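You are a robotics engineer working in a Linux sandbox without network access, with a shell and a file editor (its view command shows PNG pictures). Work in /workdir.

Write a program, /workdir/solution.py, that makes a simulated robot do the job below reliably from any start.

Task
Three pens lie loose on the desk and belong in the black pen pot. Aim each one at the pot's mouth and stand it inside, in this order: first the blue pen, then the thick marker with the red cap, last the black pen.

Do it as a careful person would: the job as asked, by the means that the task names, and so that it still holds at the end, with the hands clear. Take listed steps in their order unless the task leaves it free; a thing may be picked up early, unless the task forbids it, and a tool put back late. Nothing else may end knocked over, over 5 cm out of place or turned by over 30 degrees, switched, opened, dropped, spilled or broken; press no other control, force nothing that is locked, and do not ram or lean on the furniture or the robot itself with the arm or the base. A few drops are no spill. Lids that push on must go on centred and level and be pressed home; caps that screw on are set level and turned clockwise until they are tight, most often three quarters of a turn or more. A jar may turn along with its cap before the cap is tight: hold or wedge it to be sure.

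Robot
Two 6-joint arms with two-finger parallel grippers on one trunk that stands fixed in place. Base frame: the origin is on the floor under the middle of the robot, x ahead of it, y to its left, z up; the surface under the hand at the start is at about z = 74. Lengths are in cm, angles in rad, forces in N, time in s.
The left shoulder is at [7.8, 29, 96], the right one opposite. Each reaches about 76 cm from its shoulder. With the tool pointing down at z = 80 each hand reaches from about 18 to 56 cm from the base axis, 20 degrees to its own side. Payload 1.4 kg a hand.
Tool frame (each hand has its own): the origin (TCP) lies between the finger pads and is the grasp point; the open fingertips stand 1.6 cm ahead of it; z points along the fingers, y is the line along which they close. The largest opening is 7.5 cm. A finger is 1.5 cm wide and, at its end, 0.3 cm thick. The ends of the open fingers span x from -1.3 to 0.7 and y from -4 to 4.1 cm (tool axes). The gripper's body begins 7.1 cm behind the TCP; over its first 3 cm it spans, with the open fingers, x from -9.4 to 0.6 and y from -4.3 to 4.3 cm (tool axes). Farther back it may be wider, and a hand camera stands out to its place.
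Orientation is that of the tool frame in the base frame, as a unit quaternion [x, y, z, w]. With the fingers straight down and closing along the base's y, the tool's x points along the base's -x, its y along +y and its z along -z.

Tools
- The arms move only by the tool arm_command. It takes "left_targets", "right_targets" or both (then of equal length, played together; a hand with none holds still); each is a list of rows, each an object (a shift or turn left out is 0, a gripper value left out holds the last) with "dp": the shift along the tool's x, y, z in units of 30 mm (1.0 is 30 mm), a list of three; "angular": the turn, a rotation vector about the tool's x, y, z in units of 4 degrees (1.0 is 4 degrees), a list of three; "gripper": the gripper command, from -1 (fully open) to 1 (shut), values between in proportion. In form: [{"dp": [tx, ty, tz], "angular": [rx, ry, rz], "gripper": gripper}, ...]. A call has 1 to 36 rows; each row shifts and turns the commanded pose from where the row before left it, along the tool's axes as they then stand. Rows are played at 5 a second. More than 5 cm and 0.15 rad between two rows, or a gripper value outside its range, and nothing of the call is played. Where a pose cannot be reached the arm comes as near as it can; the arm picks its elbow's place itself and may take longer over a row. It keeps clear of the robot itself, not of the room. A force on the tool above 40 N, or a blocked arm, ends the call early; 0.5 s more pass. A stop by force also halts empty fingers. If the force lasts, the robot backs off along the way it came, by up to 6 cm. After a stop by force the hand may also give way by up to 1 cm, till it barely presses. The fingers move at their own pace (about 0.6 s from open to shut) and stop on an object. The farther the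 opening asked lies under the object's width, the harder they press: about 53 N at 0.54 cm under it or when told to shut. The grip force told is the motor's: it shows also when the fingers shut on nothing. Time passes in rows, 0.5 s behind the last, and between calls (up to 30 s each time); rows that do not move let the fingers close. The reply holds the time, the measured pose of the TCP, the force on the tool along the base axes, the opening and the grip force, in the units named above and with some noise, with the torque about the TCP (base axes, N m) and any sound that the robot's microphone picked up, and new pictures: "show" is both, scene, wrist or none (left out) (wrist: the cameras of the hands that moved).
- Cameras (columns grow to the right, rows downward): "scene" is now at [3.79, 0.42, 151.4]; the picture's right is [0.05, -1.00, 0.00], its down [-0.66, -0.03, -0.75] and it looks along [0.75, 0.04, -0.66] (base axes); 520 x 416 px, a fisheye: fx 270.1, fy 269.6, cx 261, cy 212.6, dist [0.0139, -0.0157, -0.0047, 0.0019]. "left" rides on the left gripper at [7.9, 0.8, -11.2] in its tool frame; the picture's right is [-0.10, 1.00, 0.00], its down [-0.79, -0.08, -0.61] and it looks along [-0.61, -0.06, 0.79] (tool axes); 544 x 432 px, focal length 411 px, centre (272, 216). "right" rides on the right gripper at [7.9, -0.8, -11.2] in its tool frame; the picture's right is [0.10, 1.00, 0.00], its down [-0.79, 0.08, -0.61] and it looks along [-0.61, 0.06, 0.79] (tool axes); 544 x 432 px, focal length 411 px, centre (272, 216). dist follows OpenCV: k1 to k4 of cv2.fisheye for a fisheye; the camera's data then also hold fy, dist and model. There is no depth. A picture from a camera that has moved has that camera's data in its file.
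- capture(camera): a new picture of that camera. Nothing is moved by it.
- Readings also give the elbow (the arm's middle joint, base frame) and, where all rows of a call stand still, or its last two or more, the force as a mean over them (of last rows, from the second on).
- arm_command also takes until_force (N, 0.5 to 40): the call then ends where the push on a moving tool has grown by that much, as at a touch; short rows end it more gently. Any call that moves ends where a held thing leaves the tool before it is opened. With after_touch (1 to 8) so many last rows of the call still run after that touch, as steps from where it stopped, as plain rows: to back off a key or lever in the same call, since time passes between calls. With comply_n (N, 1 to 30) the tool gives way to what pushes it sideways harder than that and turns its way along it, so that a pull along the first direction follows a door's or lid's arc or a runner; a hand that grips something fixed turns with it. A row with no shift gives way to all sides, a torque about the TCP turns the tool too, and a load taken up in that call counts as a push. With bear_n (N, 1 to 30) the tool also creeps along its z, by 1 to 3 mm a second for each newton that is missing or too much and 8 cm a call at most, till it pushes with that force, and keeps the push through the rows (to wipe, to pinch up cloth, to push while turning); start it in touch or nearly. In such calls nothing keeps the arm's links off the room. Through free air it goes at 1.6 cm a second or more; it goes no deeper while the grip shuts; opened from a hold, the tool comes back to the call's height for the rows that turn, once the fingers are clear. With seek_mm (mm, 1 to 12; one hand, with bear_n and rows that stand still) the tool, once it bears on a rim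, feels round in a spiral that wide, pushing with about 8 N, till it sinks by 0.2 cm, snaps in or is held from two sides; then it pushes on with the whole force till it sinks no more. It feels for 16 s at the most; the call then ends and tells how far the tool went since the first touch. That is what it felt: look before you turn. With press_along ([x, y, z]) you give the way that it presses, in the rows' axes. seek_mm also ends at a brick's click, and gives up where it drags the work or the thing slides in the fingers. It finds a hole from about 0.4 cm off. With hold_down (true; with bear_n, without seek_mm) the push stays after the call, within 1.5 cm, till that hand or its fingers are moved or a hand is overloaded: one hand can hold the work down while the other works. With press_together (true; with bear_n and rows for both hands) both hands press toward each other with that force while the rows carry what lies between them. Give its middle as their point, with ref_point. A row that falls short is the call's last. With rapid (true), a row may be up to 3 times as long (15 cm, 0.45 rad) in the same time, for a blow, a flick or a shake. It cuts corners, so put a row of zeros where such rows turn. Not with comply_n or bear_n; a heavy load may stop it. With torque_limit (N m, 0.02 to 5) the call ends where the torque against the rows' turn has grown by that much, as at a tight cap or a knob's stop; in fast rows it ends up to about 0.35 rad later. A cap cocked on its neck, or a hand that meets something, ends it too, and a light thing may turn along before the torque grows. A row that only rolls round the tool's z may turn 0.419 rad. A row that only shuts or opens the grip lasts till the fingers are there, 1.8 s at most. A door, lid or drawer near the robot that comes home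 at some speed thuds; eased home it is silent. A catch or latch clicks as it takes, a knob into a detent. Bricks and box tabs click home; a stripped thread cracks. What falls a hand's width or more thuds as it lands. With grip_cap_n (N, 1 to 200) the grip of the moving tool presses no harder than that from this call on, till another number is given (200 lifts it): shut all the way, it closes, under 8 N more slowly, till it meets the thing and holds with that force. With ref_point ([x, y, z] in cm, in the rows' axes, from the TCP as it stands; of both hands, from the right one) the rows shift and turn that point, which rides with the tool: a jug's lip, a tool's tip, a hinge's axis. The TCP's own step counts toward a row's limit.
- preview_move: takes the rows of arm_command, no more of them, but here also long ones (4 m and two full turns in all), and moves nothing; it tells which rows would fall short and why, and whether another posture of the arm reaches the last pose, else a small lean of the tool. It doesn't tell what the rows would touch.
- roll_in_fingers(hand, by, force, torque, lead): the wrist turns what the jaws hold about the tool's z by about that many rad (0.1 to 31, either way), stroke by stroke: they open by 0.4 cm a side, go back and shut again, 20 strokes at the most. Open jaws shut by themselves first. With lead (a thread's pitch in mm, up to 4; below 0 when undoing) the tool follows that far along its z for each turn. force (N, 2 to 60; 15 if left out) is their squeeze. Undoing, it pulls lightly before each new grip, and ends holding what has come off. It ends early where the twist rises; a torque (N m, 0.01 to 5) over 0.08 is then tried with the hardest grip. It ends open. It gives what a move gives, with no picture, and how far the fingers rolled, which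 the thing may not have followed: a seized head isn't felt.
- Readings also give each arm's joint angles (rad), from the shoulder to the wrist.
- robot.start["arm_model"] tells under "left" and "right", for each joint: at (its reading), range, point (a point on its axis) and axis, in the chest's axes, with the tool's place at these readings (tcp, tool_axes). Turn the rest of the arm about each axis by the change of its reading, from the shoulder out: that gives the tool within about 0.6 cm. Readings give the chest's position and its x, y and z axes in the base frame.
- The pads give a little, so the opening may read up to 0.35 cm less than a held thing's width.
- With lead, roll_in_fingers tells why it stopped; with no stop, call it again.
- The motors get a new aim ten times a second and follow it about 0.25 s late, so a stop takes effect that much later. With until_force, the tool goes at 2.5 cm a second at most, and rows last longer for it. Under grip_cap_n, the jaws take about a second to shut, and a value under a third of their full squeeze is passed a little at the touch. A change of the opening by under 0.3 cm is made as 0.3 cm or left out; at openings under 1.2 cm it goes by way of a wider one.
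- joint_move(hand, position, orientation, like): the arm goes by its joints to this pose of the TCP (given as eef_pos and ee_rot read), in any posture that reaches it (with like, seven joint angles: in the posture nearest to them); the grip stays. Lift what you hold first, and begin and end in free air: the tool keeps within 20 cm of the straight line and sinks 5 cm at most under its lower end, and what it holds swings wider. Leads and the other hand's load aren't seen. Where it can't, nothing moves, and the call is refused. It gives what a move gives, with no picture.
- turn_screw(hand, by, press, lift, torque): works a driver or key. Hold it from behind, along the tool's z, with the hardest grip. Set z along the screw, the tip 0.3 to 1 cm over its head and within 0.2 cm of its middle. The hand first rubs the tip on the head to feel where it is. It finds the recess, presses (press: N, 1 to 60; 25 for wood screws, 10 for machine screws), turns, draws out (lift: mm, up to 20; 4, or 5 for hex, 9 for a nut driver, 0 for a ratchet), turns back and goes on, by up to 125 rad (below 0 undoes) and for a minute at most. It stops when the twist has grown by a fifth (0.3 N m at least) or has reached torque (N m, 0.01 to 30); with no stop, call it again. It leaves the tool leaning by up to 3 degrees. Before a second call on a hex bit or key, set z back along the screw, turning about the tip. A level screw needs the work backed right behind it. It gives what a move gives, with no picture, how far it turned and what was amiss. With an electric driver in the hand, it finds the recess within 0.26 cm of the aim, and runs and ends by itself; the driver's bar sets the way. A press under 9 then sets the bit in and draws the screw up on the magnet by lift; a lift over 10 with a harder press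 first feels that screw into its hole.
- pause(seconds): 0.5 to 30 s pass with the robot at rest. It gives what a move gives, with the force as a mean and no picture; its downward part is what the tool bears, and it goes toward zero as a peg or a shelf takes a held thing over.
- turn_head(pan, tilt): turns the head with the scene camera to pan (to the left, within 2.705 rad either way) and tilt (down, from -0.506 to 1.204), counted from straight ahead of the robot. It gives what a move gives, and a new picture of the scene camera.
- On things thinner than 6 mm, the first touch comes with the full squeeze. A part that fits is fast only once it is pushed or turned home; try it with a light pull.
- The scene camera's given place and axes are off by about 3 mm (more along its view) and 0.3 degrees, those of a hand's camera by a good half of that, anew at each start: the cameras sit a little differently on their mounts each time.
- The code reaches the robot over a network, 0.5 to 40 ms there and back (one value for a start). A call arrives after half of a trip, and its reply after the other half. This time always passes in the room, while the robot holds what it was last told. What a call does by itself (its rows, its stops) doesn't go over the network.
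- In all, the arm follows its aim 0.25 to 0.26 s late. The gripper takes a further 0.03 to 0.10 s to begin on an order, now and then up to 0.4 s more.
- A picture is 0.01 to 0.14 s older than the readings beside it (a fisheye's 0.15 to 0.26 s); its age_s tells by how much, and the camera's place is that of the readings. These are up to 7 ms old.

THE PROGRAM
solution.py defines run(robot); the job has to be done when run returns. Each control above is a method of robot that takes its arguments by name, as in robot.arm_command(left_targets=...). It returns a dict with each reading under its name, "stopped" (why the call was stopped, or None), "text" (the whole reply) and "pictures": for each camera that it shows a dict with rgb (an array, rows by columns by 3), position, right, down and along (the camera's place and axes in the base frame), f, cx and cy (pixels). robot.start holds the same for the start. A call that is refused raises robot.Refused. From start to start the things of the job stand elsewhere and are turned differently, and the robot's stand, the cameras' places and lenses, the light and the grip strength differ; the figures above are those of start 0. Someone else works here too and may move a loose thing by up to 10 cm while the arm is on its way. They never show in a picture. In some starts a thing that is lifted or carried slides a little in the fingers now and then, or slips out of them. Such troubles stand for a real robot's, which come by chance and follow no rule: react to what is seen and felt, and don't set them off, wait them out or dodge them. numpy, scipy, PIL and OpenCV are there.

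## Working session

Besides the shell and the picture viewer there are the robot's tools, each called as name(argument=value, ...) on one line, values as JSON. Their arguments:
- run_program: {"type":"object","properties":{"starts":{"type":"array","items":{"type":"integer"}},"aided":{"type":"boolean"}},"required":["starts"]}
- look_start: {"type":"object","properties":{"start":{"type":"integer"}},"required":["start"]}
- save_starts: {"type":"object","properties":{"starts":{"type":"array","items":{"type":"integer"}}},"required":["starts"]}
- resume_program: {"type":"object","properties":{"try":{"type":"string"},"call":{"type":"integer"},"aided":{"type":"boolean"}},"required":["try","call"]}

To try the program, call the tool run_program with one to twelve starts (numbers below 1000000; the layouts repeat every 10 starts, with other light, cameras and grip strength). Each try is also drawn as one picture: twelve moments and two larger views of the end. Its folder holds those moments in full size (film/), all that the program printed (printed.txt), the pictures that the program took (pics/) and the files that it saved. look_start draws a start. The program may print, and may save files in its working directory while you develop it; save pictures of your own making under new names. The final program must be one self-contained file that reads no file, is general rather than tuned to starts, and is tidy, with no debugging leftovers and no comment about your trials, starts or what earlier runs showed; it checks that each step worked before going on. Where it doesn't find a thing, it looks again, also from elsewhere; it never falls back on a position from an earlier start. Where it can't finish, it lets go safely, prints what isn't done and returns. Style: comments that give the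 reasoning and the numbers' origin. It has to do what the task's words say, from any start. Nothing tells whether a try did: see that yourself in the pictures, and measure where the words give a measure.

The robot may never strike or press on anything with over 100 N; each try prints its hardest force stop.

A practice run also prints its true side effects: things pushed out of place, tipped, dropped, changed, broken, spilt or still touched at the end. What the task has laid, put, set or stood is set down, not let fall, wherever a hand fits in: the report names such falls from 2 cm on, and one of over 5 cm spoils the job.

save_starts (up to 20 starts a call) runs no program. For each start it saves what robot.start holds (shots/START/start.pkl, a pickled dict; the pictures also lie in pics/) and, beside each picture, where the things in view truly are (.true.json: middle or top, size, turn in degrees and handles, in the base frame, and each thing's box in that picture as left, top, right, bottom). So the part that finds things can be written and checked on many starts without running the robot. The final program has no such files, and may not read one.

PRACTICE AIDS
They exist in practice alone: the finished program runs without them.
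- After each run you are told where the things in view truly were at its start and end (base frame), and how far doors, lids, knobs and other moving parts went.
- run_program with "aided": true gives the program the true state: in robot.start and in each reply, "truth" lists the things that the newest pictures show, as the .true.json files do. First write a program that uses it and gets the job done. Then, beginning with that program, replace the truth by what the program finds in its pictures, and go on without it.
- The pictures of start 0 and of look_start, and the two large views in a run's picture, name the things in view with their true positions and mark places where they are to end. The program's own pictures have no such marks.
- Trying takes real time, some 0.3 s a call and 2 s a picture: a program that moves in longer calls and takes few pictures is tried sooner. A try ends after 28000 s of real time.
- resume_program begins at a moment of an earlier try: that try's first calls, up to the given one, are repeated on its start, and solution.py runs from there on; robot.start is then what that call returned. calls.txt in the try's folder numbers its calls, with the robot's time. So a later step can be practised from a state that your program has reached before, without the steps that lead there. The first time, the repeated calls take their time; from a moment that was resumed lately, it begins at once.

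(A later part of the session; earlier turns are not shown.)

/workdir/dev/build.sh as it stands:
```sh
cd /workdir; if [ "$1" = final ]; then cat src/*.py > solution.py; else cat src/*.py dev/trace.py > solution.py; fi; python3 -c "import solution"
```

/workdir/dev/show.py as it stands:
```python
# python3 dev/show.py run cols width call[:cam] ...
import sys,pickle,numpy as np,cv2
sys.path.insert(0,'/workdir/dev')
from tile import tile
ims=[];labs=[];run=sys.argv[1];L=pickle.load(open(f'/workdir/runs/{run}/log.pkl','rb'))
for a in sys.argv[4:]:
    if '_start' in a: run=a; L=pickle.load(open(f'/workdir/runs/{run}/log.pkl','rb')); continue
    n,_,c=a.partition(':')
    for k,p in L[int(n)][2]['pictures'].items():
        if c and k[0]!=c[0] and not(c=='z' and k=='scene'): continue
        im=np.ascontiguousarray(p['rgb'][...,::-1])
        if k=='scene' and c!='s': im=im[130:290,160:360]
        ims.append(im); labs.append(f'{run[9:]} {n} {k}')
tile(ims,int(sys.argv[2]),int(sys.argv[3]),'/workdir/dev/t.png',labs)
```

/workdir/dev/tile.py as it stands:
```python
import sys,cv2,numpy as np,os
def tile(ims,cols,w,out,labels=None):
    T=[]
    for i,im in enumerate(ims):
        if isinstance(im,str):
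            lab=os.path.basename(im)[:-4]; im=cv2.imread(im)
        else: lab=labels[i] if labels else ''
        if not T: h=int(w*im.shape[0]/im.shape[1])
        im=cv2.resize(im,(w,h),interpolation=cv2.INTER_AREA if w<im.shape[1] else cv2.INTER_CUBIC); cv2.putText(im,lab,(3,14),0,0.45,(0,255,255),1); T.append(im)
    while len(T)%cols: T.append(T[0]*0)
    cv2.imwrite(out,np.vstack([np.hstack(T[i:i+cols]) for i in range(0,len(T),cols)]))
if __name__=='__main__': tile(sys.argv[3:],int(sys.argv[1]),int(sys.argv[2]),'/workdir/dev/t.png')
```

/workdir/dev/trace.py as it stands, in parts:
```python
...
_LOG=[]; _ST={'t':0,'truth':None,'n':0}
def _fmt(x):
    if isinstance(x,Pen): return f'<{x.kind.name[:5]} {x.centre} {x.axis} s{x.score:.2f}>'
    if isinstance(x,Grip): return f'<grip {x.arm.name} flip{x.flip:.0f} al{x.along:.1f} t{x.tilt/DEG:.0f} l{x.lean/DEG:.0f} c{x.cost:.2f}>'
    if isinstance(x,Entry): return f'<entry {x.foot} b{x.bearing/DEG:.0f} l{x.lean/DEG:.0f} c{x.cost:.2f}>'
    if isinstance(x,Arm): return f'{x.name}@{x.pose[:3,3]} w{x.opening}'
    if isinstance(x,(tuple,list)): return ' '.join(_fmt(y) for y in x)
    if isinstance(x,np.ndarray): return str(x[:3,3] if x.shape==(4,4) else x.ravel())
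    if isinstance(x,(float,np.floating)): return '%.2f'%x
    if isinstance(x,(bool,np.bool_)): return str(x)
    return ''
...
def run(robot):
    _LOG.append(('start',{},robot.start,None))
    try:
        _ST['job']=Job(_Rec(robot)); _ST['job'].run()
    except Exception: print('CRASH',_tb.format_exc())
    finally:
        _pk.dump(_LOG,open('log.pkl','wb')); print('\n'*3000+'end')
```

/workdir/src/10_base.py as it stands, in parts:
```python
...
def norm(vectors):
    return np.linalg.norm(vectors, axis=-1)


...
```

```bash
cd /workdir && python3 - <<'E'
s=open('dev/trace.py').read()
s=s.replace("print('\\n'*3000+'end')","open('trace.txt','w').write(''.join(_OUT))")
s=s.replace("def _fmt(x):","import builtins as _bi\n_OUT=[]\ndef print(*a):\n    t=' '.join(str(x) for x in a); _OUT.append(t+'\\n')\n    if not t.startswith('['): _bi.print(f\"({_ST['n']})\",t)\ndef _fmt(x):",1)
open('dev/trace.py','w').write(s)
E
grep -h -E "TEXT|Trying|CRASH" runs/006_start*/printed.txt /dev/null -H | cut -c10-220; echo; grep -v -E "sight_pot|^$" runs/006_start7/printed.txt | sed -n '17,75p' | cut -c1-250
```

```text
start1/printed.txt:Trying again: the right arm can't reach.
start1/printed.txt:Trying again: the right arm can't reach.
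start1/printed.txt:Trying again: the pot is not to be seen.
start1/printed.txt:Trying again: the pot is not to be seen.
start1/printed.txt:Trying again: the pot is not to be seen.
start1/printed.txt:Trying again: the pot is not to be seen.
start1/printed.txt:Trying again: the pot is not to be seen.
start10/printed.txt:Trying again: the blue pen is no longer where it was seen.
start10/printed.txt:Trying again: the black pen is no longer where it was seen.
start10/printed.txt:Trying again: the black pen is no longer where it was seen.
start10/printed.txt:Trying again: the black pen is no longer where it was seen.
start10/printed.txt:Trying again: the black pen is no longer where it was seen.
start10/printed.txt:Trying again: the black pen is no longer where it was seen.
start2/printed.txt:[24 t57] TEXT ['right hand out of reach, approached as far as the arm can: row 3 (row 3: joint 6 at its end (1 is at the shoulder); short by 1.0 cm and 0.017 rad)']
start4/printed.txt:Trying again: the black pen is no longer where it was seen.
start4/printed.txt:Trying again: the black pen is no longer where it was seen.
start5/printed.txt:Trying again: the black pen is no longer where it was seen.
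start7/printed.txt:[70 t129] TEXT ['left hand out of reach, approached as far as the arm can: row 2 (row 2: the arm would meet the other arm; short by 1.8 cm and 0.0 rad)']
start7/printed.txt:[71 t130] TEXT ['left hand out of reach, approached as far as the arm can: row 3 (row 3: the arm would meet the other arm; short by 0.6 cm and 0.052 rad)']
start7/printed.txt:[72 t130] TEXT ['left hand out of reach, approached as far as the arm can: row 1 (row 1: the arm would meet the other arm; short by 0.6 cm and 0.052 rad)']
start7/printed.txt:[73 t131] TEXT ['left hand out of reach, approached as far as the arm can: row 1 (row 1: the arm would meet the other arm; short by 0.6 cm and 0.052 rad)']
start7/printed.txt:[75 t133] TEXT ['left hand out of reach, approached as far as the arm can: row 1 (row 1: the arm would meet the other arm; short by 0.6 cm and 0.052 rad)']
start7/printed.txt:[78 t136] TEXT ['left hand out of reach, approached as far as the arm can: row 1 (row 1: the arm would meet the other arm; short by 0.4 cm and 0.052 rad)']
start7/printed.txt:CRASH Traceback (most recent call last):
start8/printed.txt:Trying again: the blue pen is no longer where it was seen.

[18 t45] plan_entry right@[ 26.35 -31.91 100.02] w7.5 -> <entry [47.75 -0.38 74.3 ] b51 l8 c0.03> 
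[18 t45] plan_entry left@[ 26.12  31.9  100.04] w7.5 -> <entry [47.35  0.03 74.3 ] b-51 l8 c0.03> 
[18 t45] plan_grip  -> <grip right flip3 al-4.4 t10 l0 c0.08> 
[18 t45] plan_grip  -> <grip right flip3 al-4.4 t10 l0 c0.18> 
[20] refine <blue  [ 44.3  -10.45  74.5 ] [ 0.01 -1.    0.  ] s0.70> moved [-0.19 -0.37  0.  ] 1.1 deg
[23] refine <blue  [ 44.26 -10.57  74.5 ] [ 0.03 -1.    0.  ] s0.73> moved [-0.04 -0.13  0.  ] 0.7 deg
[29 t59] touch_down right@[ 44.47 -15.09  75.98] w3.02 -> -0.28 
[31 t62] pick  ->  right@[ 43.16 -15.36  79.16] w0.83 <blue  [4.27 0.   1.97] [-0.98  0.   -0.17] s0.73>
[32 t66] plan_entry right@[ 43.16 -15.36  79.16] w0.83 -> <entry [47.75 -0.38 74.3 ] b51 l8 c0.08> 
[35 t75] find_pot  -> [47.75  0.03 74.  ] 0.48 
[35 t75] sight left@[ 42.95  19.24 103.05] w7.5 ->   [ 0.13 -0.35  2.14  1.16  0.87 -5.07  0.15 -0.21  0.67]
[35 t75] find_held right@[49.16  1.32 98.44] w0.83 -> <blue  [4.82 0.1  2.49] [-0.99  0.   -0.16] s0.62> was <blue  [4.27 0.   1.97] [-0.98  0.   -0.17] s0.73>| est [49.63  2.07 93.09] tilt 81 true-est [ 1.47 -0.07  0.61] yaw 51.0 tilt 81 z [86.6, 10
[38 t78] find_pot  -> [47.75  0.03 74.  ] 0.48 
[38 t78] sight left@[ 42.97  19.17 103.1 ] w7.5 ->   [ 0.17 -0.4   2.26  1.1   0.99 -5.03  0.16 -0.25  0.69]
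[38 t78] find_held right@[48.91  0.94 99.05] w0.83 -> <blue  [4.9  0.45 2.61] [-0.99  0.   -0.15] s0.64> was <blue  [4.82 0.1  2.49] [-0.99  0.   -0.16] s0.62>| est [49.23  2.03 93.6 ] tilt 81 true-est [ 1.47 -0.03  0.6 ] yaw 54.0 tilt 82 z [87.1, 10
[41 t83] find_pot  -> [47.77  0.   74.  ] 0.44 
[41 t83] sight left@[ 42.98  19.15 103.11] w7.5 ->   [ 0.19 -0.41  2.31  1.08  1.05 -5.    0.17 -0.27  0.72]
[41 t83] find_held right@[48.54  0.05 93.35] w0.83 -> <blue  [4.89 0.3  2.56] [-0.99  0.   -0.16] s0.63> was <blue  [4.9  0.45 2.61] [-0.99  0.   -0.15] s0.64>| est [48.99  1.08 87.93] tilt 83 true-est [ 1.41 -0.08  0.67] yaw 53.0 tilt 83 z [81.5, 95
[49 t91] touch_down right@[48.08 -0.72 86.21] w0.83 -> 0.55 
[50 t92] find_pot  -> [48.05  0.2  74.  ] 0.31 
[50 t92] sight left@[ 42.95  19.16 103.13] w7.5 ->   [ 0.17 -0.41  2.02  1.4   0.99 -5.03  0.18 -0.26  0.59]
[55 t101] find_pot  -> [48.08  0.22 74.  ] 0.49 
[55 t101] sight left@[ 42.94  19.18 103.05] w7.5 ->   [ 0.14 -0.4   1.8   1.65  0.91 -5.08  0.19 -0.25  0.5 ]
[55 t101] find_standing  -> <blue  [49.13  1.94 80.92] [0.1  0.35 0.93] s0.51> | est [49.13  1.94 80.92] tilt 69 true-est [ 1.47 -0.04  0.18] yaw 68.0 tilt 71 z [74.2, 88.1]
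[57 t105] find_pot  -> [48.08  0.22 74.  ] 0.49 
[57 t105] find_pen  -> <marke [ 54.17 -10.7   74.9 ] [0.97 0.25 0.  ] s0.76> 
[57 t105] find_pen  -> <black [42.24 15.01 74.5 ] [-0.16  0.99  0.  ] s0.82> 
[57 t105] plan_entry right@[ 25.86 -31.83  99.72] w7.5 -> <entry [46.15 -0.38 74.3 ] b51 l8 c0.49> 
[57 t105] plan_entry left@[ 25.91  31.89 100.09] w7.5 -> <entry [46.15  0.43 74.3 ] b-51 l8 c0.46> 
[57 t105] plan_grip  -> <grip left flip0 al-4.8 t15 l-10 c0.42> 
[57 t105] plan_grip  -> <grip right flip3 al2.4 t-10 l0 c0.07> 
[59] refine <marke [ 53.8  -11.53  74.9 ] [0.98 0.18 0.  ] s0.68> moved [-0.37 -0.83  0.  ] -3.7 deg
[62] refine <marke [ 53.72 -11.47  74.9 ] [0.98 0.19 0.  ] s0.67> moved [-0.08  0.06  0.  ] 0.4 deg
[66 t120] touch_down left@[ 48.85 -12.25  76.64] w3.81 -> -0.78 
[68 t124] pick  ->  left@[ 48.13 -11.42  79.13] w1.58 <marke [ 4.3  -0.    2.16] [ 0.97 -0.    0.26] s0.67>
[69 t128] plan_entry left@[ 48.13 -11.42  79.13] w1.58 -> <entry [46.15  0.43 74.3 ] b-51 l4 c0.83> 
[70 t129] TEXT ['left hand out of reach, approached as far as the arm can: row 2 (row 2: the arm would meet the other arm; short by 1.8 cm and 0.0 rad)']
[71 t130] TEXT ['left hand out of reach, approached as far as the arm can: row 3 (row 3: the arm would meet the other arm; short by 0.6 cm and 0.052 rad)']
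[72 t130] TEXT ['left hand out of reach, approached as far as the arm can: row 1 (row 1: the arm would meet the other arm; short by 0.6 cm and 0.052 rad)']
[73 t131] TEXT ['left hand out of reach, approached as far as the arm can: row 1 (row 1: the arm would meet the other arm; short by 0.6 cm and 0.052 rad)']
[75 t133] TEXT ['left hand out of reach, approached as far as the arm can: row 1 (row 1: the arm would meet the other arm; short by 0.6 cm and 0.052 rad)']
[77 t134] find_pot  -> [ 46.02 -47.5   74.  ] 0.16 
[77 t134] sight right@[ 42.21 -18.98 102.8 ] w7.5 ->   [-0.23 -0.72  0.93 -1.26 -2.05  1.55 -1.32 -1.12  0.14]
[77 t134] find_held left@[ 47.79 -10.91  81.09] w1.58 -> <marke [ 4.33 -0.05  2.37] [ 0.96 -0.    0.27] s0.33> was <marke [ 4.3  -0.    2.16] [ 0.97 -0.    0.26] s0.67>| est [52.41 -9.96 79.64] tilt 4 true-est [ 1.29  0.06 -0.64] yaw 16.0 tilt 4 z [7
[78 t136] TEXT ['left hand out of reach, approached as far as the arm can: row 1 (row 1: the arm would meet the other arm; short by 0.4 cm and 0.052 rad)']
[82 t145] find_pot  -> [42.73  3.   74.  ] 0.44 
[82 t145] sight right@[ 42.27 -18.79 102.9 ] w7.5 ->   [-0.36 -0.85  2.15 -2.33 -1.72  1.84 -1.37 -0.78  0.63]
[82 t145] find_held left@[46.29  0.24 92.47] w1.58 -> <marke [ 4.56 -0.95  2.85] [ 0.97 -0.    0.26] s0.43> was <marke [ 4.33 -0.05  2.37] [ 0.96 -0.    0.27] s0.33>| est [46.27 -1.29 87.22] tilt 86 true-est [ 1.43  0.49 -0.52] yaw 155.0 tilt 87 z [7
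[92 t155] touch_down left@[44.34 -2.15 86.39] w1.58 -> -0.57 
[93 t155] find_pot  -> [42.7  3.  74. ] 0.20 
[93 t155] sight right@[ 42.31 -18.79 102.85] w7.5 ->   [-0.36 -0.85  2.15 -2.33 -1.72  1.84 -1.37 -0.78  0.63]
CRASH Traceback (most recent call last):
  File "solution.py", line 1156, in run
    _ST['job']=Job(_Rec(robot)); _ST['job'].run()
                                 ~~~~~~~~~~~~~~^^
  File "solution.py", line 1094, in run
    self.put_away(left[0])
    ~~~~~~~~~~~~~^^^^^^^^^
  File "solution.py", line 1074, in put_away
```

```bash
cd /workdir && grep -v -E "sight_pot|^$| sight " runs/006_start1/printed.txt | sed -n '11,70p' | cut -c1-270; echo; grep -E "refine <black|Trying" runs/006_start{10,4,5}/printed.txt | cut -c10-200 | head -24
```

```text
[18 t47] plan_entry right@[ 26.13 -31.89 100.13] w7.49 -> <entry [63.38 -1.95 74.3 ] b41 l8 c0.03> 
[18 t47] plan_entry left@[26.3  31.89 99.99] w7.49 -> <entry [63.38 -1.15 74.3 ] b-44 l8 c0.03> 
[18 t47] plan_grip  -> <grip right flip0 al-4.4 t5 l-10 cinf> 
[18 t47] plan_grip  -> <grip right flip0 al2.2 t-10 l0 c0.07> 
[20] refine <blue  [ 55.09 -11.7   74.5 ] [-0.33 -0.94  0.  ] s0.91> moved [-0.33  0.44  0.  ] -0.4 deg
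[23] refine <blue  [ 55.23 -11.55  74.5 ] [-0.33 -0.94  0.  ] s0.91> moved [0.13 0.15 0.  ] 0.0 deg
[30 t61] touch_down right@[ 54.56 -13.7   75.51] w3.0 -> 0.18 
[32 t64] pick  ->  right@[ 53.15 -14.06  78.3 ] w0.89 <blue  [-2.2  0.   1.6] [ 0.98 -0.   -0.17] s0.91>
[32 t64] plan_lay_down right@[ 53.15 -14.06  78.3 ] w0.89 -> [47.42 -2.41 75.7 ] 
[43 t75] touch_down right@[47.44 -2.39 75.56] w0.89 -> 0.14 
[45 t78] plan_grip  -> <grip right flip3 al-4.4 t15 l0 c0.00> 
[47] refine <blue  [47.68 -0.83 74.5 ] [ 0.17 -0.99  0.  ] s0.76> moved [ 0.68 -0.83  0.  ] -0.4 deg
[50] refine <blue  [47.71 -0.76 74.5 ] [ 0.17 -0.99  0.  ] s0.74> moved [0.03 0.07 0.  ] 0.0 deg
[57 t94] touch_down right@[48.59 -5.38 75.48] w3.0 -> 0.24 
[59 t98] pick  ->  right@[47.65 -5.76 78.57] w0.82 <blue  [4.18 0.   2.39] [-0.97  0.   -0.26] s0.74>
[60 t101] plan_entry right@[47.65 -5.76 78.57] w0.82 -> <entry [62.98 -1.55 74.3 ] b41 l8 c0.08> 
[65 t111] find_pot  -> [63.38 -1.55 74.  ] 0.55 
[65 t111] find_held right@[64.55 -0.01 98.62] w0.82 -> <blue  [ 4.64 -0.15  2.49] [-0.97  0.   -0.23] s0.58> was <blue  [4.18 0.   2.39] [-0.97  0.   -0.26] s0.74>| est [65.01  0.2  93.38] tilt 81 true-est [-0.21  0.1   0.52] yaw 54.0 tilt 83 z [86.8, 101.0]
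[68 t116] find_pot  -> [63.38 -1.52 74.  ] 0.55 
[68 t116] find_held right@[63.82 -0.58 94.14] w0.82 -> <blue  [4.63 0.1  2.31] [-0.96  0.   -0.27] s0.62> was <blue  [ 4.64 -0.15  2.49] [-0.97  0.   -0.23] s0.58>| est [64.16 -0.18 88.99] tilt 85 true-est [-0.16  0.28  0.61] yaw 61.0 tilt 84 z [82.5, 96.7]
[78 t125] touch_down right@[63.25 -1.27 85.9 ] w0.82 -> 0.65 
[79 t126] find_pot  -> [63.48 -1.43 74.  ] 0.36 
[84 t135] find_pot  -> [63.4  -1.55 74.  ] 0.54 
[84 t135] find_standing  -> <blue  [64.37  0.2  81.06] [0.22 0.22 0.95] s0.62> | est [64.37  0.2  81.06] tilt 72 true-est [ 0.23 -0.    0.14] yaw 40.0 tilt 76 z [74.2, 88.1]
[86 t139] find_pot  -> [63.4  -1.55 74.  ] 0.53 
[86 t139] find_pen  -> <marke [ 66.78 -10.39  74.9 ] [ 0.97 -0.23  0.  ] s0.76> 
[86 t139] find_pen  -> <black [59.   14.67 74.5 ] [-1.  0.  0.] s0.79> 
[86 t139] plan_entry right@[ 26.27 -31.82 100.11] w7.46 -> <entry [63.77 -3.15 74.3 ] b56 l8 c0.92> 
[86 t139] plan_entry left@[26.38 31.89 99.97] w7.49 -> <entry [63.77 -2.75 74.3 ] b-29 l4 c2.30> 
[86 t139] plan_grip  -> <grip right flip0 al-4.8 t5 l-20 cinf> 
[86 t139] plan_grip  -> <grip right flip3 al-4.8 t-40 l-15 c1.53> 
[88] refine <marke [66.88 -9.99 74.9 ] [ 0.98 -0.2   0.  ] s0.60> moved [0.1 0.4 0. ] 1.9 deg
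[91] refine <marke [68.24 -9.88 74.9 ] [ 0.97 -0.24  0.  ] s0.76> moved [1.36 0.1  0.  ] -2.2 deg
Trying again: the right arm can't reach.
[96 t158] find_pot  -> [63.4  -1.55 74.  ] 0.53 
[96 t158] find_pen  -> <marke [ 66.84 -10.4   74.9 ] [ 0.97 -0.23  0.  ] s0.76> 
[96 t158] find_pen  -> <black [59.   14.67 74.5 ] [1. 0. 0.] s0.79> 
[96 t158] plan_entry right@[ 26.19 -32.05 100.09] w7.49 -> <entry [63.77 -3.15 74.3 ] b56 l8 c0.92> 
[96 t158] plan_entry left@[26.38 31.89 99.97] w7.49 -> <entry [63.77 -2.75 74.3 ] b-29 l4 c2.30> 
[96 t158] plan_grip  -> <grip right flip0 al-4.8 t5 l-20 cinf> 
[96 t158] plan_grip  -> <grip right flip3 al-2.4 t-35 l-20 c1.53> 
[98] refine <marke [ 67.36 -10.1   74.9 ] [ 0.98 -0.2   0.  ] s0.76> moved [0.52 0.3  0.  ] 1.9 deg
[101] refine <marke [ 67.76 -10.02  74.9 ] [ 0.98 -0.22  0.  ] s0.78> moved [0.4  0.07 0.  ] -1.5 deg
[106 t173] touch_down right@[ 69.34 -10.83  76.18] w3.7 -> -0.24 
[108 t177] pick  ->  right@[ 68.74 -10.93  78.96] w1.78 <marke [ 2.19  0.   -0.18] [-0.82  0.    0.57] s0.78>
[108 t177] plan_lay_down right@[ 68.74 -10.93  78.96] w1.78 -> [54.45 -9.22 76.01] 
[118 t187] touch_down right@[54.44 -9.22 75.99] w1.75 -> 0.02 
[120 t190] plan_grip  -> <grip right flip0 al-4.8 t15 l0 c0.00> 
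[122] refine <marke [51.8  -8.07 74.9 ] [ 0.76 -0.65  0.  ] s0.67> moved [-1.2  -0.07  0.  ] -0.7 deg
[125] refine <marke [51.68 -7.92 74.9 ] [ 0.77 -0.64  0.  ] s0.65> moved [-0.12  0.15  0.  ] 0.7 deg
[131 t206] touch_down right@[47.87 -4.69 75.54] w3.76 -> 0.18 
[133 t210] pick  ->  right@[47.15 -5.3  78.54] w1.62 <marke [4.55 0.   2.07] [0.97 0.   0.26] s0.65>
[134 t213] plan_entry right@[47.15 -5.3  78.54] w1.62 -> <entry [63.77 -3.15 74.3 ] b56 l4 c0.96> 
[137 t222] find_pot  -> [65.83  1.2  74.  ] 0.49 
[138 t225] plan_entry right@[64.19 -2.33 98.64] w1.58 -> <entry [66.23 -0.4  74.3 ] b58 l4 c0.95> 
[142 t229] find_pot  -> [65.83  1.25 74.  ] 0.49 
[142 t229] find_held right@[66.8   0.28 98.31] w1.58 -> <marke [2.36 0.85 5.06] [0.82 0.   0.57] s0.19> was <marke [4.55 0.   2.07] [0.97 0.   0.26] s0.65>| est [68.22  4.11 94.41] tilt 75 true-est [ 0.18 -0.71 -1.71] yaw 55.0 tilt 109 z [86.0, 99.3]
Trying again: the right arm can't reach.
[142 t229] plan_lay_down right@[66.8   0.28 98.31] w1.58 -> [ 42.67 -24.59  77.73] 
[154 t246] touch_down right@[ 42.64 -24.57  76.77] w1.58 -> 0.96 

start10/printed.txt:Trying again: the blue pen is no longer where it was seen.
start10/printed.txt:[123] refine <black [52.25 16.62 74.5 ] [ 0.97 -0.25  0.  ] s0.49> moved [ 1.73 -0.33  0.  ] 3.7 deg
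start10/printed.txt:[126] refine <black [53.58 16.28 74.5 ] [ 0.96 -0.28  0.  ] s0.43> moved [ 1.33 -0.34  0.  ] -1.9 deg
start10/printed.txt:Trying again: the black pen is no longer where it was seen.
start10/printed.txt:[133] refine <black [53.17 16.4  74.5 ] [-0.97  0.24  0.  ] s0.45> moved [ 2.65 -0.55  0.  ] 4.1 deg
start10/printed.txt:Trying again: the black pen is no longer where it was seen.
start10/printed.txt:[137] refine <black [52.25 16.62 74.5 ] [ 0.97 -0.24  0.  ] s0.49> moved [ 1.73 -0.33  0.  ] 4.1 deg
start10/printed.txt:[140] refine <black [52.98 17.48 74.5 ] [ 0.97 -0.23  0.  ] s0.41> moved [0.73 0.86 0.  ] 0.7 deg
start10/printed.txt:Trying again: the black pen is no longer where it was seen.
start10/printed.txt:[147] refine <black [51.17 16.93 74.5 ] [-0.97  0.24  0.  ] s0.50> moved [0.72 0.   0.  ] 4.1 deg
start10/printed.txt:[150] refine <black [51.91 16.79 74.5 ] [-0.96  0.28  0.  ] s0.44> moved [ 0.74 -0.14  0.  ] -2.6 deg
start10/printed.txt:Trying again: the black pen is no longer where it was seen.
start10/printed.txt:[157] refine <black [52.14 16.7  74.5 ] [ 0.97 -0.24  0.  ] s0.47> moved [ 1.63 -0.25  0.  ] 4.1 deg
start10/printed.txt:[160] refine <black [52.87 17.29 74.5 ] [ 0.98 -0.22  0.  ] s0.41> moved [0.73 0.59 0.  ] 1.1 deg
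start10/printed.txt:Trying again: the black pen is no longer where it was seen.
start4/printed.txt:[115] refine <black [56.83 12.62 74.5 ] [ 0.93 -0.36  0.  ] s0.55> moved [0.55 0.4  0.  ] -0.7 deg
start4/printed.txt:[118] refine <black [56.31 13.18 74.5 ] [ 0.96 -0.3   0.  ] s0.55> moved [-0.52  0.56  0.  ] 3.7 deg
start4/printed.txt:[120] refine <black [56.71 13.65 74.5 ] [ 0.98 -0.2   0.  ] s0.46> moved [0.41 0.46 0.  ] 5.6 deg
start4/printed.txt:[122] refine <black [57.44 14.38 74.5 ] [ 0.98 -0.2   0.  ] s0.33> moved [0.72 0.73 0.  ] 0.0 deg
start4/printed.txt:Trying again: the black pen is no longer where it was seen.
start4/printed.txt:[129] refine <black [55.   13.26 74.5 ] [ 0.94 -0.34  0.  ] s0.46> moved [-1.28  1.03  0.  ] 0.4 deg
start4/printed.txt:[132] refine <black [56.23 13.17 74.5 ] [ 0.96 -0.29  0.  ] s0.48> moved [ 1.23 -0.09  0.  ] 3.0 deg
start4/printed.txt:[134] refine <black [55.99 13.24 74.5 ] [ 0.94 -0.35  0.  ] s0.41> moved [-0.24  0.07  0.  ] -3.4 deg
start4/printed.txt:Trying again: the black pen is no longer where it was seen.
```

View /workdir/runs/006_start1/film.png

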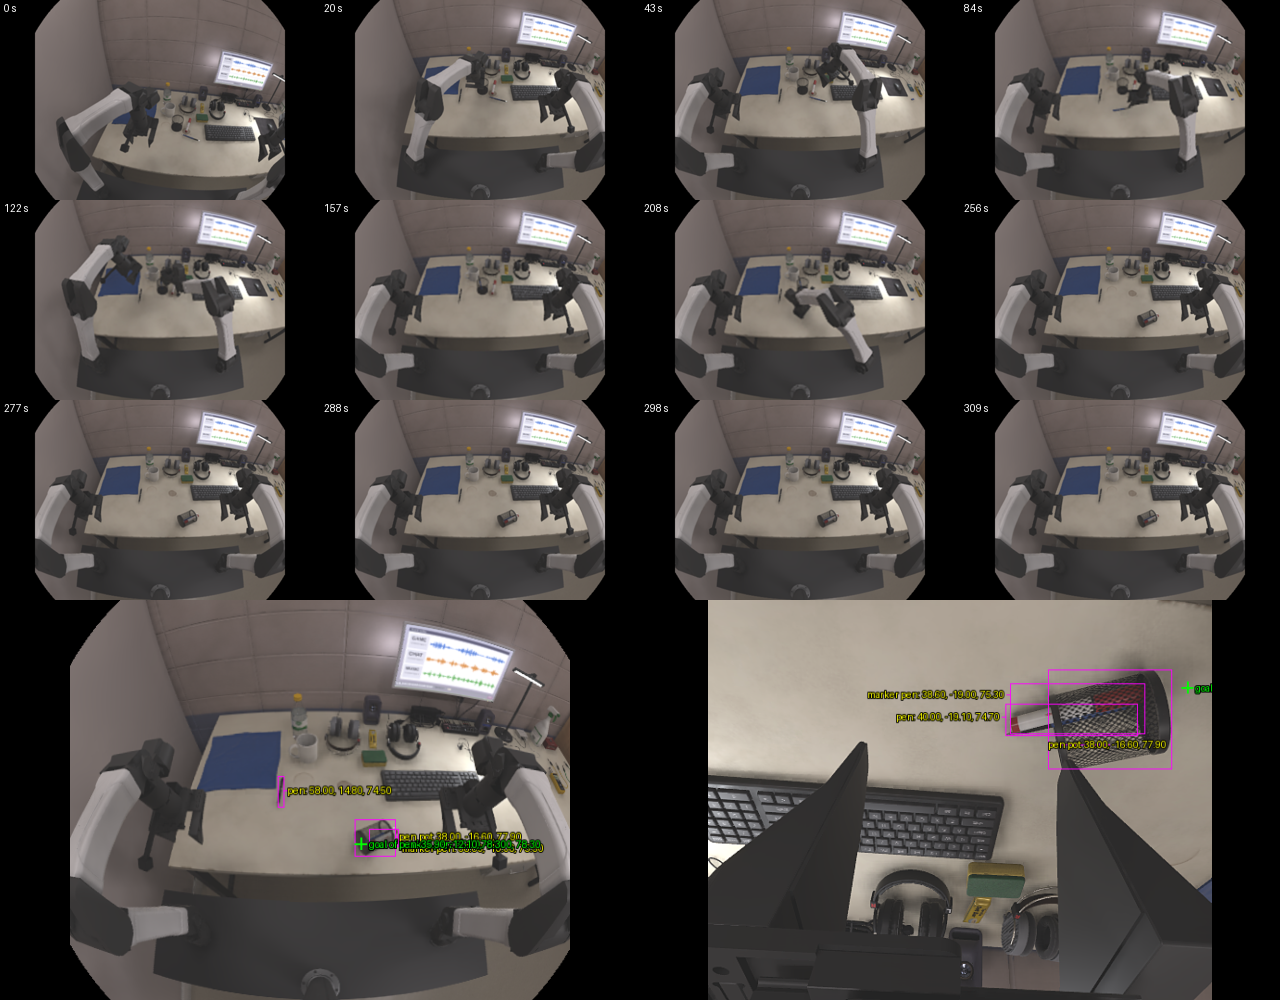

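```bash
cd /workdir && cat > dev/calls.py <<'E'
import sys,pickle,numpy as np
np.set_printoptions(precision=1,suppress=True,linewidth=250)
L=pickle.load(open(f'/workdir/runs/{sys.argv[1]}/log.pkl','rb'))
for i in range(int(sys.argv[2]),min(int(sys.argv[3])+1,len(L))):
    n,k,r,st=L[i]; h='left' if 'left_targets' in k else 'right' if 'right_targets' in k else None
    s=f"{i} t{r.get('t',0):.1f} "+(f"{h[0]}{len(k[h+'_targets'])} {np.array(r[h+'_eef_pos'])} w{r[h+'_opening']} g{r[h+'_finger_force']} F{np.array(r[h+'_contact_force'])}" if h else n)
    if r.get('pictures'): s+=' PIC'
    s+=' | '+' '.join(f"{t['name'][-3:] if t['name']!='marker pen' else 'mark'}{np.array(t['centre'])}/{t.get('yaw'):.0f}/{t.get('tilt',0)}" for t in r.get('truth') or [] if 'pen' in t['name'])
    print(s, r.get('stopped') or '')
E
python3 dev/calls.py 006_start1 130 146; python3 dev/show.py 006_start1 4 400 137 142 006_start10 123 126 006_start4 115 122
```

```text
130 t205.7 r1 [46.6 -3.8 76.6] w3.76 g0.0 F[-1.3 -1.1  3. ] | pen[64.6  0.2 81.2]/40/76 pot[63.1 -1.5 78.9]/93/0 mark[51.8 -7.9 74.9]/-39/18 pen[58.  14.8 74.5]/177/0 
131 t206.4 r1 [46.6 -3.8 76.5] w3.76 g0.1 F[-1.1 -1.2  4.1] | pen[64.6  0.2 81.2]/40/76 pot[63.1 -1.5 78.9]/93/0 mark[51.8 -7.9 74.9]/-39/18 pen[58.  14.8 74.5]/177/0 
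132 t207.9 r1 [46.7 -3.8 76.5] w1.62 g27.4 F[0.4 1.8 5.7] | pen[64.6  0.2 81.2]/40/76 pot[63.1 -1.5 78.9]/93/0 mark[51.7 -8.1 75. ]/-38/22 pen[58.  14.8 74.5]/177/0 
133 t209.8 r7 [46.  -4.3 79.5] w1.62 g26.9 F[ 0.4  1.  -1.2] | pen[64.6  0.2 81.2]/40/76 pot[63.1 -1.5 78.9]/93/0 mark[50.9 -8.7 77.8]/-38/23 pen[58.  14.8 74.5]/177/0 
134 t213.2 l14 [54.5 19.6 99.5] w7.49 g0.1 F[-9.3  1.6 -3.9] | pen[64.6  0.2 81.2]/40/76 pot[63.1 -1.5 78.9]/93/0 mark[50.9 -8.6 77.8]/-38/23 pen[58.  14.8 74.5]/177/0 
135 t219.8 r30 [ 63.   -1.4 102.2] w1.58 g27.3 F[0.8 0.8 0.8] | pen[67.   2.9 81.1]/39/75 pot[65.6  1.3 78.9]/94/0 mark[65.9  0.9 95.2]/52/109 pen[58.  14.8 74.5]/177/0 
136 t221.1 r4 [ 62.9  -1.3 100.1] w1.58 g26.7 F[ 0.6 -0.1  1.3] | pen[67.   2.9 81.1]/39/75 pot[65.6  1.3 78.9]/94/0 mark[65.7  1.  93.1]/54/109 pen[58.  14.8 74.5]/177/0 
137 t221.8 l1 [54.5 19.6 99.5] w7.49 g0.1 F[-5.3  0.6 -1.8] PIC | pen[67.   2.9 81.1]/39/75 pot[65.6  1.3 78.9]/94/0 mark[65.7  1.  93.1]/54/109 pen[58.  14.8 74.5]/177/0 
138 t224.6 l8 [51.3 18.8 98.9] w7.49 g0.0 F[ 2.8 -0.3  1.4] | pen[67.   2.9 81.1]/39/75 pot[65.6  1.3 78.9]/94/0 mark[65.7  1.  93.1]/54/109 pen[58.  14.8 74.5]/177/0 
139 t226.2 r5 [ 65.4   1.3 101.9] w1.58 g25.9 F[-5.8 -2.6 -1. ] | pen[66.2  1.5 80.2]/32/95 pot[65.6  1.3 78.9]/94/0 mark[68.4  3.3 94.8]/54/109 pen[58.  14.8 74.5]/177/0 
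140 t227.3 r3 [ 65.5   1.4 100.4] w1.58 g26.7 F[-2.4 -1.4  1.4] | pen[66.2  1.5 80.2]/32/95 pot[65.6  1.3 78.9]/94/0 mark[68.4  3.4 93.4]/55/109 pen[58.  14.8 74.5]/177/0 
141 t228.3 r2 [65.5  1.5 99.8] w1.58 g26.9 F[1.7 0.1 2.7] | pen[66.2  1.5 80.2]/32/95 pot[65.6  1.3 78.9]/94/0 mark[68.4  3.4 92.7]/55/109 pen[58.  14.8 74.5]/177/0 
142 t229.0 l1 [51.3 18.7 98.9] w7.49 g0.1 F[4.7 0.3 0.8] PIC | pen[66.2  1.5 80.2]/32/95 pot[65.6  1.3 78.9]/94/0 mark[68.4  3.4 92.7]/55/109 pen[58.  14.8 74.5]/177/0 
143 t236.9 r32 [ 42.1 -24.5  81.2] w1.58 g26.4 F[ 2.2  0.3 -0.4] | pen[ 41.7 -19.1  75. ]/-72/104 pot[ 40.1 -16.3  77.9]/-157/90 mark[ 39.3 -19.   79.7]/121/43 pen[58.  14.8 74.5]/177/0 
144 t238.4 r5 [ 41.5 -24.5  78.5] w1.58 g26.7 F[-1.6  0.3  1. ] | pen[ 39.7 -19.5  74.7]/-68/48 pot[ 38.4 -16.6  77.9]/-156/90 mark[ 38.7 -18.9  77.2]/121/41 pen[58.  14.8 74.5]/177/0 
145 t239.1 r1 [ 41.4 -24.5  78.1] w1.58 g26.8 F[-5.7  0.9  2. ] | pen[ 39.6 -19.5  74.7]/-68/55 pot[ 37.9 -16.8  77.9]/-157/91 mark[ 38.6 -18.9  76.8]/121/41 pen[58.  14.8 74.5]/177/0 
146 t239.8 r1 [ 41.6 -24.5  77.9] w1.58 g26.9 F[1.1 0.4 0.6] | pen[ 39.6 -19.5  74.8]/-68/58 pot[ 37.8 -16.9  78. ]/-156/90 mark[ 38.8 -18.9  76.7]/121/41 pen[58.  14.8 74.5]/177/0 
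```

View /workdir/dev/t.png

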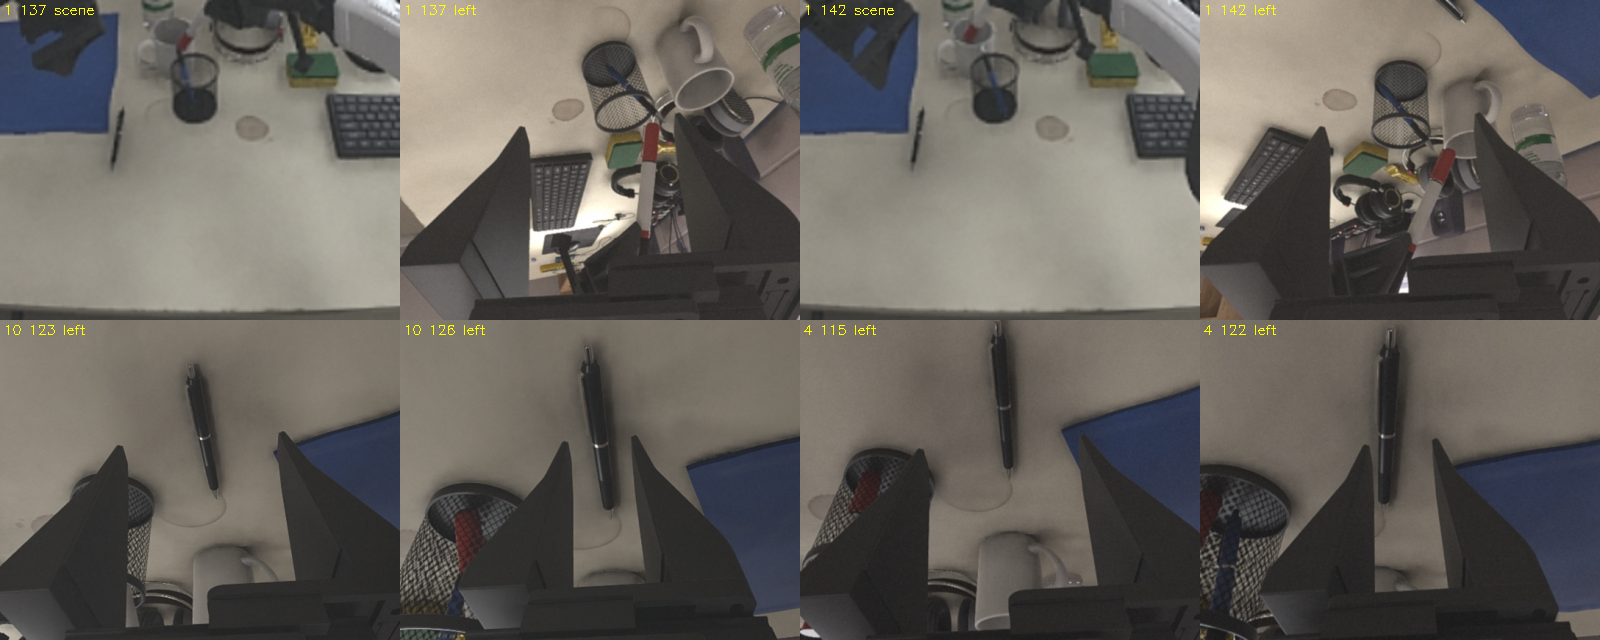

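```bash
cd /workdir && cat > dev/events.py <<'E'
# things that moved while not held, and pens that shifted in the fingers (aided runs)
import sys,pickle,numpy as np,glob
from scipy.spatial.transform import Rotation as R
np.set_printoptions(precision=1,suppress=True,linewidth=250)
for d in sorted(glob.glob(f'/workdir/runs/{sys.argv[1]}_*'),key=lambda d:int(d.split('start')[1])):
    L=pickle.load(open(d+'/log.pkl','rb')); prev=None; H={}
    for i,(n,k,r,st) in enumerate(L):
        T=[t for t in r.get('truth') or [] if 'pen' in t['name']]
        if 'left_eef_pos' in r: H={h:(np.array(r[h+'_eef_pos']),R.from_quat(r[h+'_ee_rot']).as_matrix(),r[h+'_finger_force'],r[h+'_opening']) for h in('left','right')}
        if prev:
            for t in T:
                c=np.array(t['centre']); P=[p for p in prev[0] if p['name']==t['name']]
                if len(P)<len([x for x in T if x['name']==t['name']]): continue
                p=min(P,key=lambda p:np.linalg.norm(c-p['centre'])); pc=np.array(p['centre'])
                h=min(H,key=lambda h:np.linalg.norm(prev[1][h][0]-pc)); a,b=prev[1][h],H[h]
                la=(pc-a[0])@a[1]; held=t['name']!='pen pot' and a[2]>3 and np.linalg.norm(la)<8 and abs(la[1])<2 and (a[3]>1.3)==(t['name']!='pen')
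                if held:
                    if b[2]>3:
                        lb=min([(np.array(x['centre'])-b[0])@b[1] for x in T if x['name']==t['name']],key=lambda x:np.linalg.norm(x-la))
                        if np.linalg.norm(lb-la)>1.3+.02*np.linalg.norm(a[0]-b[0]) or abs(a[3]-b[3])>.2: print(d[-11:],i,'SLIDE',t['name'],la,lb,'w',a[3],b[3],'at',b[0])
                elif np.linalg.norm(c-pc)>1 and (t['name']=='pen pot' or pc[2]<77): print(d[-11:],i,'MOVED',t['name'],pc,'by',c-pc,'yaw',p['yaw'],t['yaw'],h,a[0],b[0])
        prev=(T,H)
E
python3 dev/events.py 006 | grep -v "start1 1[4-9]"; python3 dev/events.py 005; python3 - <<'E'
import pickle
L=pickle.load(open('/workdir/runs/006_start2/log.pkl','rb')); print(L[-3][2]['truth']); print(L[24][2]['text'])
E
```

```text
/006_start1 31 MOVED pen [ 54.8 -12.4  74.5] by [-1.   0.3  0. ] yaw -108.0 -108.0 right [ 53.8 -12.9  76. ] [ 53.1 -12.8  75.9]
/006_start1 61 SLIDE pen [ 3.2 -0.6  2.3] [ 5.7 -1.8  2.8] w 0.82 0.82 at [ 63.7   1.  101.9]
/006_start1 135 MOVED pen pot [63.1 -1.5 78.9] by [2.5 2.8 0. ] yaw 93.0 94.0 right [46.  -4.3 79.5] [ 63.   -1.4 102.2]
/006_start1 135 SLIDE marker pen [ 5.6 -0.1  3.6] [ 5.7 -1.   5.4] w 1.58 1.58 at [ 63.   -1.4 102.2]
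/006_start2 36 SLIDE pen [ 2.9 -0.8  1.8] [2.5 1.4 2. ] w 0.82 0.82 at [ 56.3   1.3 100. ]
/006_start2 98 SLIDE marker pen [2.9 0.5 2.4] [3.2 1.8 0.7] w 1.6 1.6 at [54.3  0.9 99.7]
/006_start3 77 MOVED marker pen [35.5 11.5 74.9] by [-0.9 -0.6 -0.1] yaw -61.0 -64.0 right [36.6  9.5 75.9] [34.9  7.5 78.9]
/006_start4 32 SLIDE pen [ 3.2 -0.3  2.4] [ 6.3 -1.1  2.4] w 0.84 0.84 at [ 59.3   1.3 102.3]
/006_start4 90 SLIDE marker pen [5.9 1.  3.2] [ 7.  -0.8  2.6] w 1.58 1.58 at [ 57.9   1.1 102.1]
/006_start4 153 MOVED pen [56.3 12.6 74.5] by [0.4 1.2 0.1] yaw -19.0 -9.0 left [54.8 14.1 75.6] [54.9 14.2 75.6]
/006_start7 80 MOVED pen pot [49.3  0.2 78.9] by [-5.4  2.7  0. ] yaw -90.0 -104.0 left [ 48.3 -11.4  81.3] [46.7 -0.5 93.5]
/006_start7 80 SLIDE marker pen [ 5.2 -0.3  3.3] [6.2 1.1 2.7] w 1.58 1.58 at [46.7 -0.5 93.5]
/006_start7 95 MOVED pen pot [43.8  3.  78.9] by [-1.6  1.2  0. ] yaw -104.0 -106.0 left [44.  -2.5 85.6] [41.1  0.5 87.2]
/006_start8 22 MOVED pen [ 50.5 -15.5  74.5] by [-6.   0.3 -0.1] yaw -90.0 -91.0 right [ 49.2 -20.   84.5] [ 50.4 -19.7  79.4]
/006_start8 43 SLIDE pen [ 3.9 -0.3  2.1] [ 5.8 -1.1  2.4] w 0.84 0.84 at [ 53.2  -4.3 102.6]
/006_start8 80 SLIDE marker pen [ 4.6 -0.4  2. ] [ 6.5 -1.1  2.1] w 1.92 1.92 at [ 53.   -4.1 105.3]
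/006_start8 151 SLIDE pen [ 3.5 -0.1  2.7] [6.5 1.  2.9] w 1.16 1.16 at [ 53.7  -8.3 102. ]
006_start10 22 MOVED pen [50.5 -5.5 74.5] by [-9.   2.7 -0.1] yaw -90.0 -99.0 right [ 48.9 -10.7  83.6] [50.2 -9.8 78.7]
/005_start0 60 MOVED marker pen [60.6 -7.2 74.9] by [-5.  -2.1  0. ] yaw 99.0 99.0 right [58.7 -5.9 83. ] [60.  -5.3 78.8]
[{'name': 'pen', 'centre': [56.1, 1.7, 81.1], 'size': [14.2, 1.2, 1.0], 'yaw': 56.0, 'tilt': 70, 'foot_top_z': [74.3, 88.0]}, {'name': 'pen pot', 'centre': [54.6, 0.3, 78.9], 'size': [8.0, 8.0, 9.8], 'yaw': -91.0, 'tilt': 0, 'foot_top_z': [74.0, 83.8]}, {'name': 'marker pen', 'centre': [55.1, 0.2, 80.6], 'size': [13.5, 2.0, 1.8], 'yaw': -177.0, 'tilt': 72, 'foot_top_z': [74.1, 87.0]}, {'name': 'pen', 'centre': [53.9, 1.3, 81.5], 'size': [14.2, 1.2, 1.0], 'yaw': 105.0, 'tilt': 86, 'foot_top_z': [74.3, 88.6]}, {'name': 'sponge', 'centre': [68.8, -21.0, 75.6], 'corners': [[72.1, -25.3, 74.3], [71.5, -16.3, 74.3], [65.5, -16.8, 74.3], [66.1, -25.7, 75.7]], 'top_z': 77.2}, {'name': 'mug', 'centre': [70.0, 7.0, 78.7], 'size': [11.6, 7.8, 9.5], 'yaw': 110.0, 'tilt': 0, 'foot_top_z': [74.0, 83.5], 'handles': [[68.2, 12.0, 79.5]]}, {'name': 'keyboard', 'centre': [56.5, -45.0, 75.3], 'size': [44.0, 13.5, 2.6], 'yaw': -88.0, 'tilt': 0, 'foot_top_z': [74.0, 76.6]}]
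t: 56.9
left_eef_pos: [27.06, 31.03, 99.61]
left_ee_rot: [0.017, 0.999, -0.012, 0.049]
left_contact_force: [2.0, -0.4, 0.1]
left_torque: [-0.01, -0.01, 0.02]
left_opening: 7.51
left_finger_force: 0.2
left_joint angles: [-0.054, -0.152, 0.0, 1.89, 1.309, 1.539, -0.089]
left_elbow: [4.0, 29.9, 122.08]
right_eef_pos: [44.2, -8.43, 77.45]
right_ee_rot: [0.967, -0.189, 0.157, 0.067]
right_contact_force: [-1.6, -2.1, 1.1]
right_torque: [-0.03, 0.03, 0.0]
right_opening: 3.03
right_finger_force: 0.0
right_joint angles: [0.723, 0.742, 0.0, 1.777, 0.534, 1.902, -2.047]
right_elbow: [20.9, -16.9, 115.48]
right hand out of reach, approached as far as the arm can: row 3 (row 3: joint 6 at its end (1 is at the shoulder); short by 1.0 cm and 0.017 rad)
right joints allow a turn about the tool's z of: [4.189, 0.0]
chest position: [0.01, 0.01, 96.0]
chest axes: [[1.0, 0.0, 0.0], [0.0, 1.0, 0.0], [0.0, 0.0, 1.0]]
head pan, tilt: [-0.002, 0.981]
```

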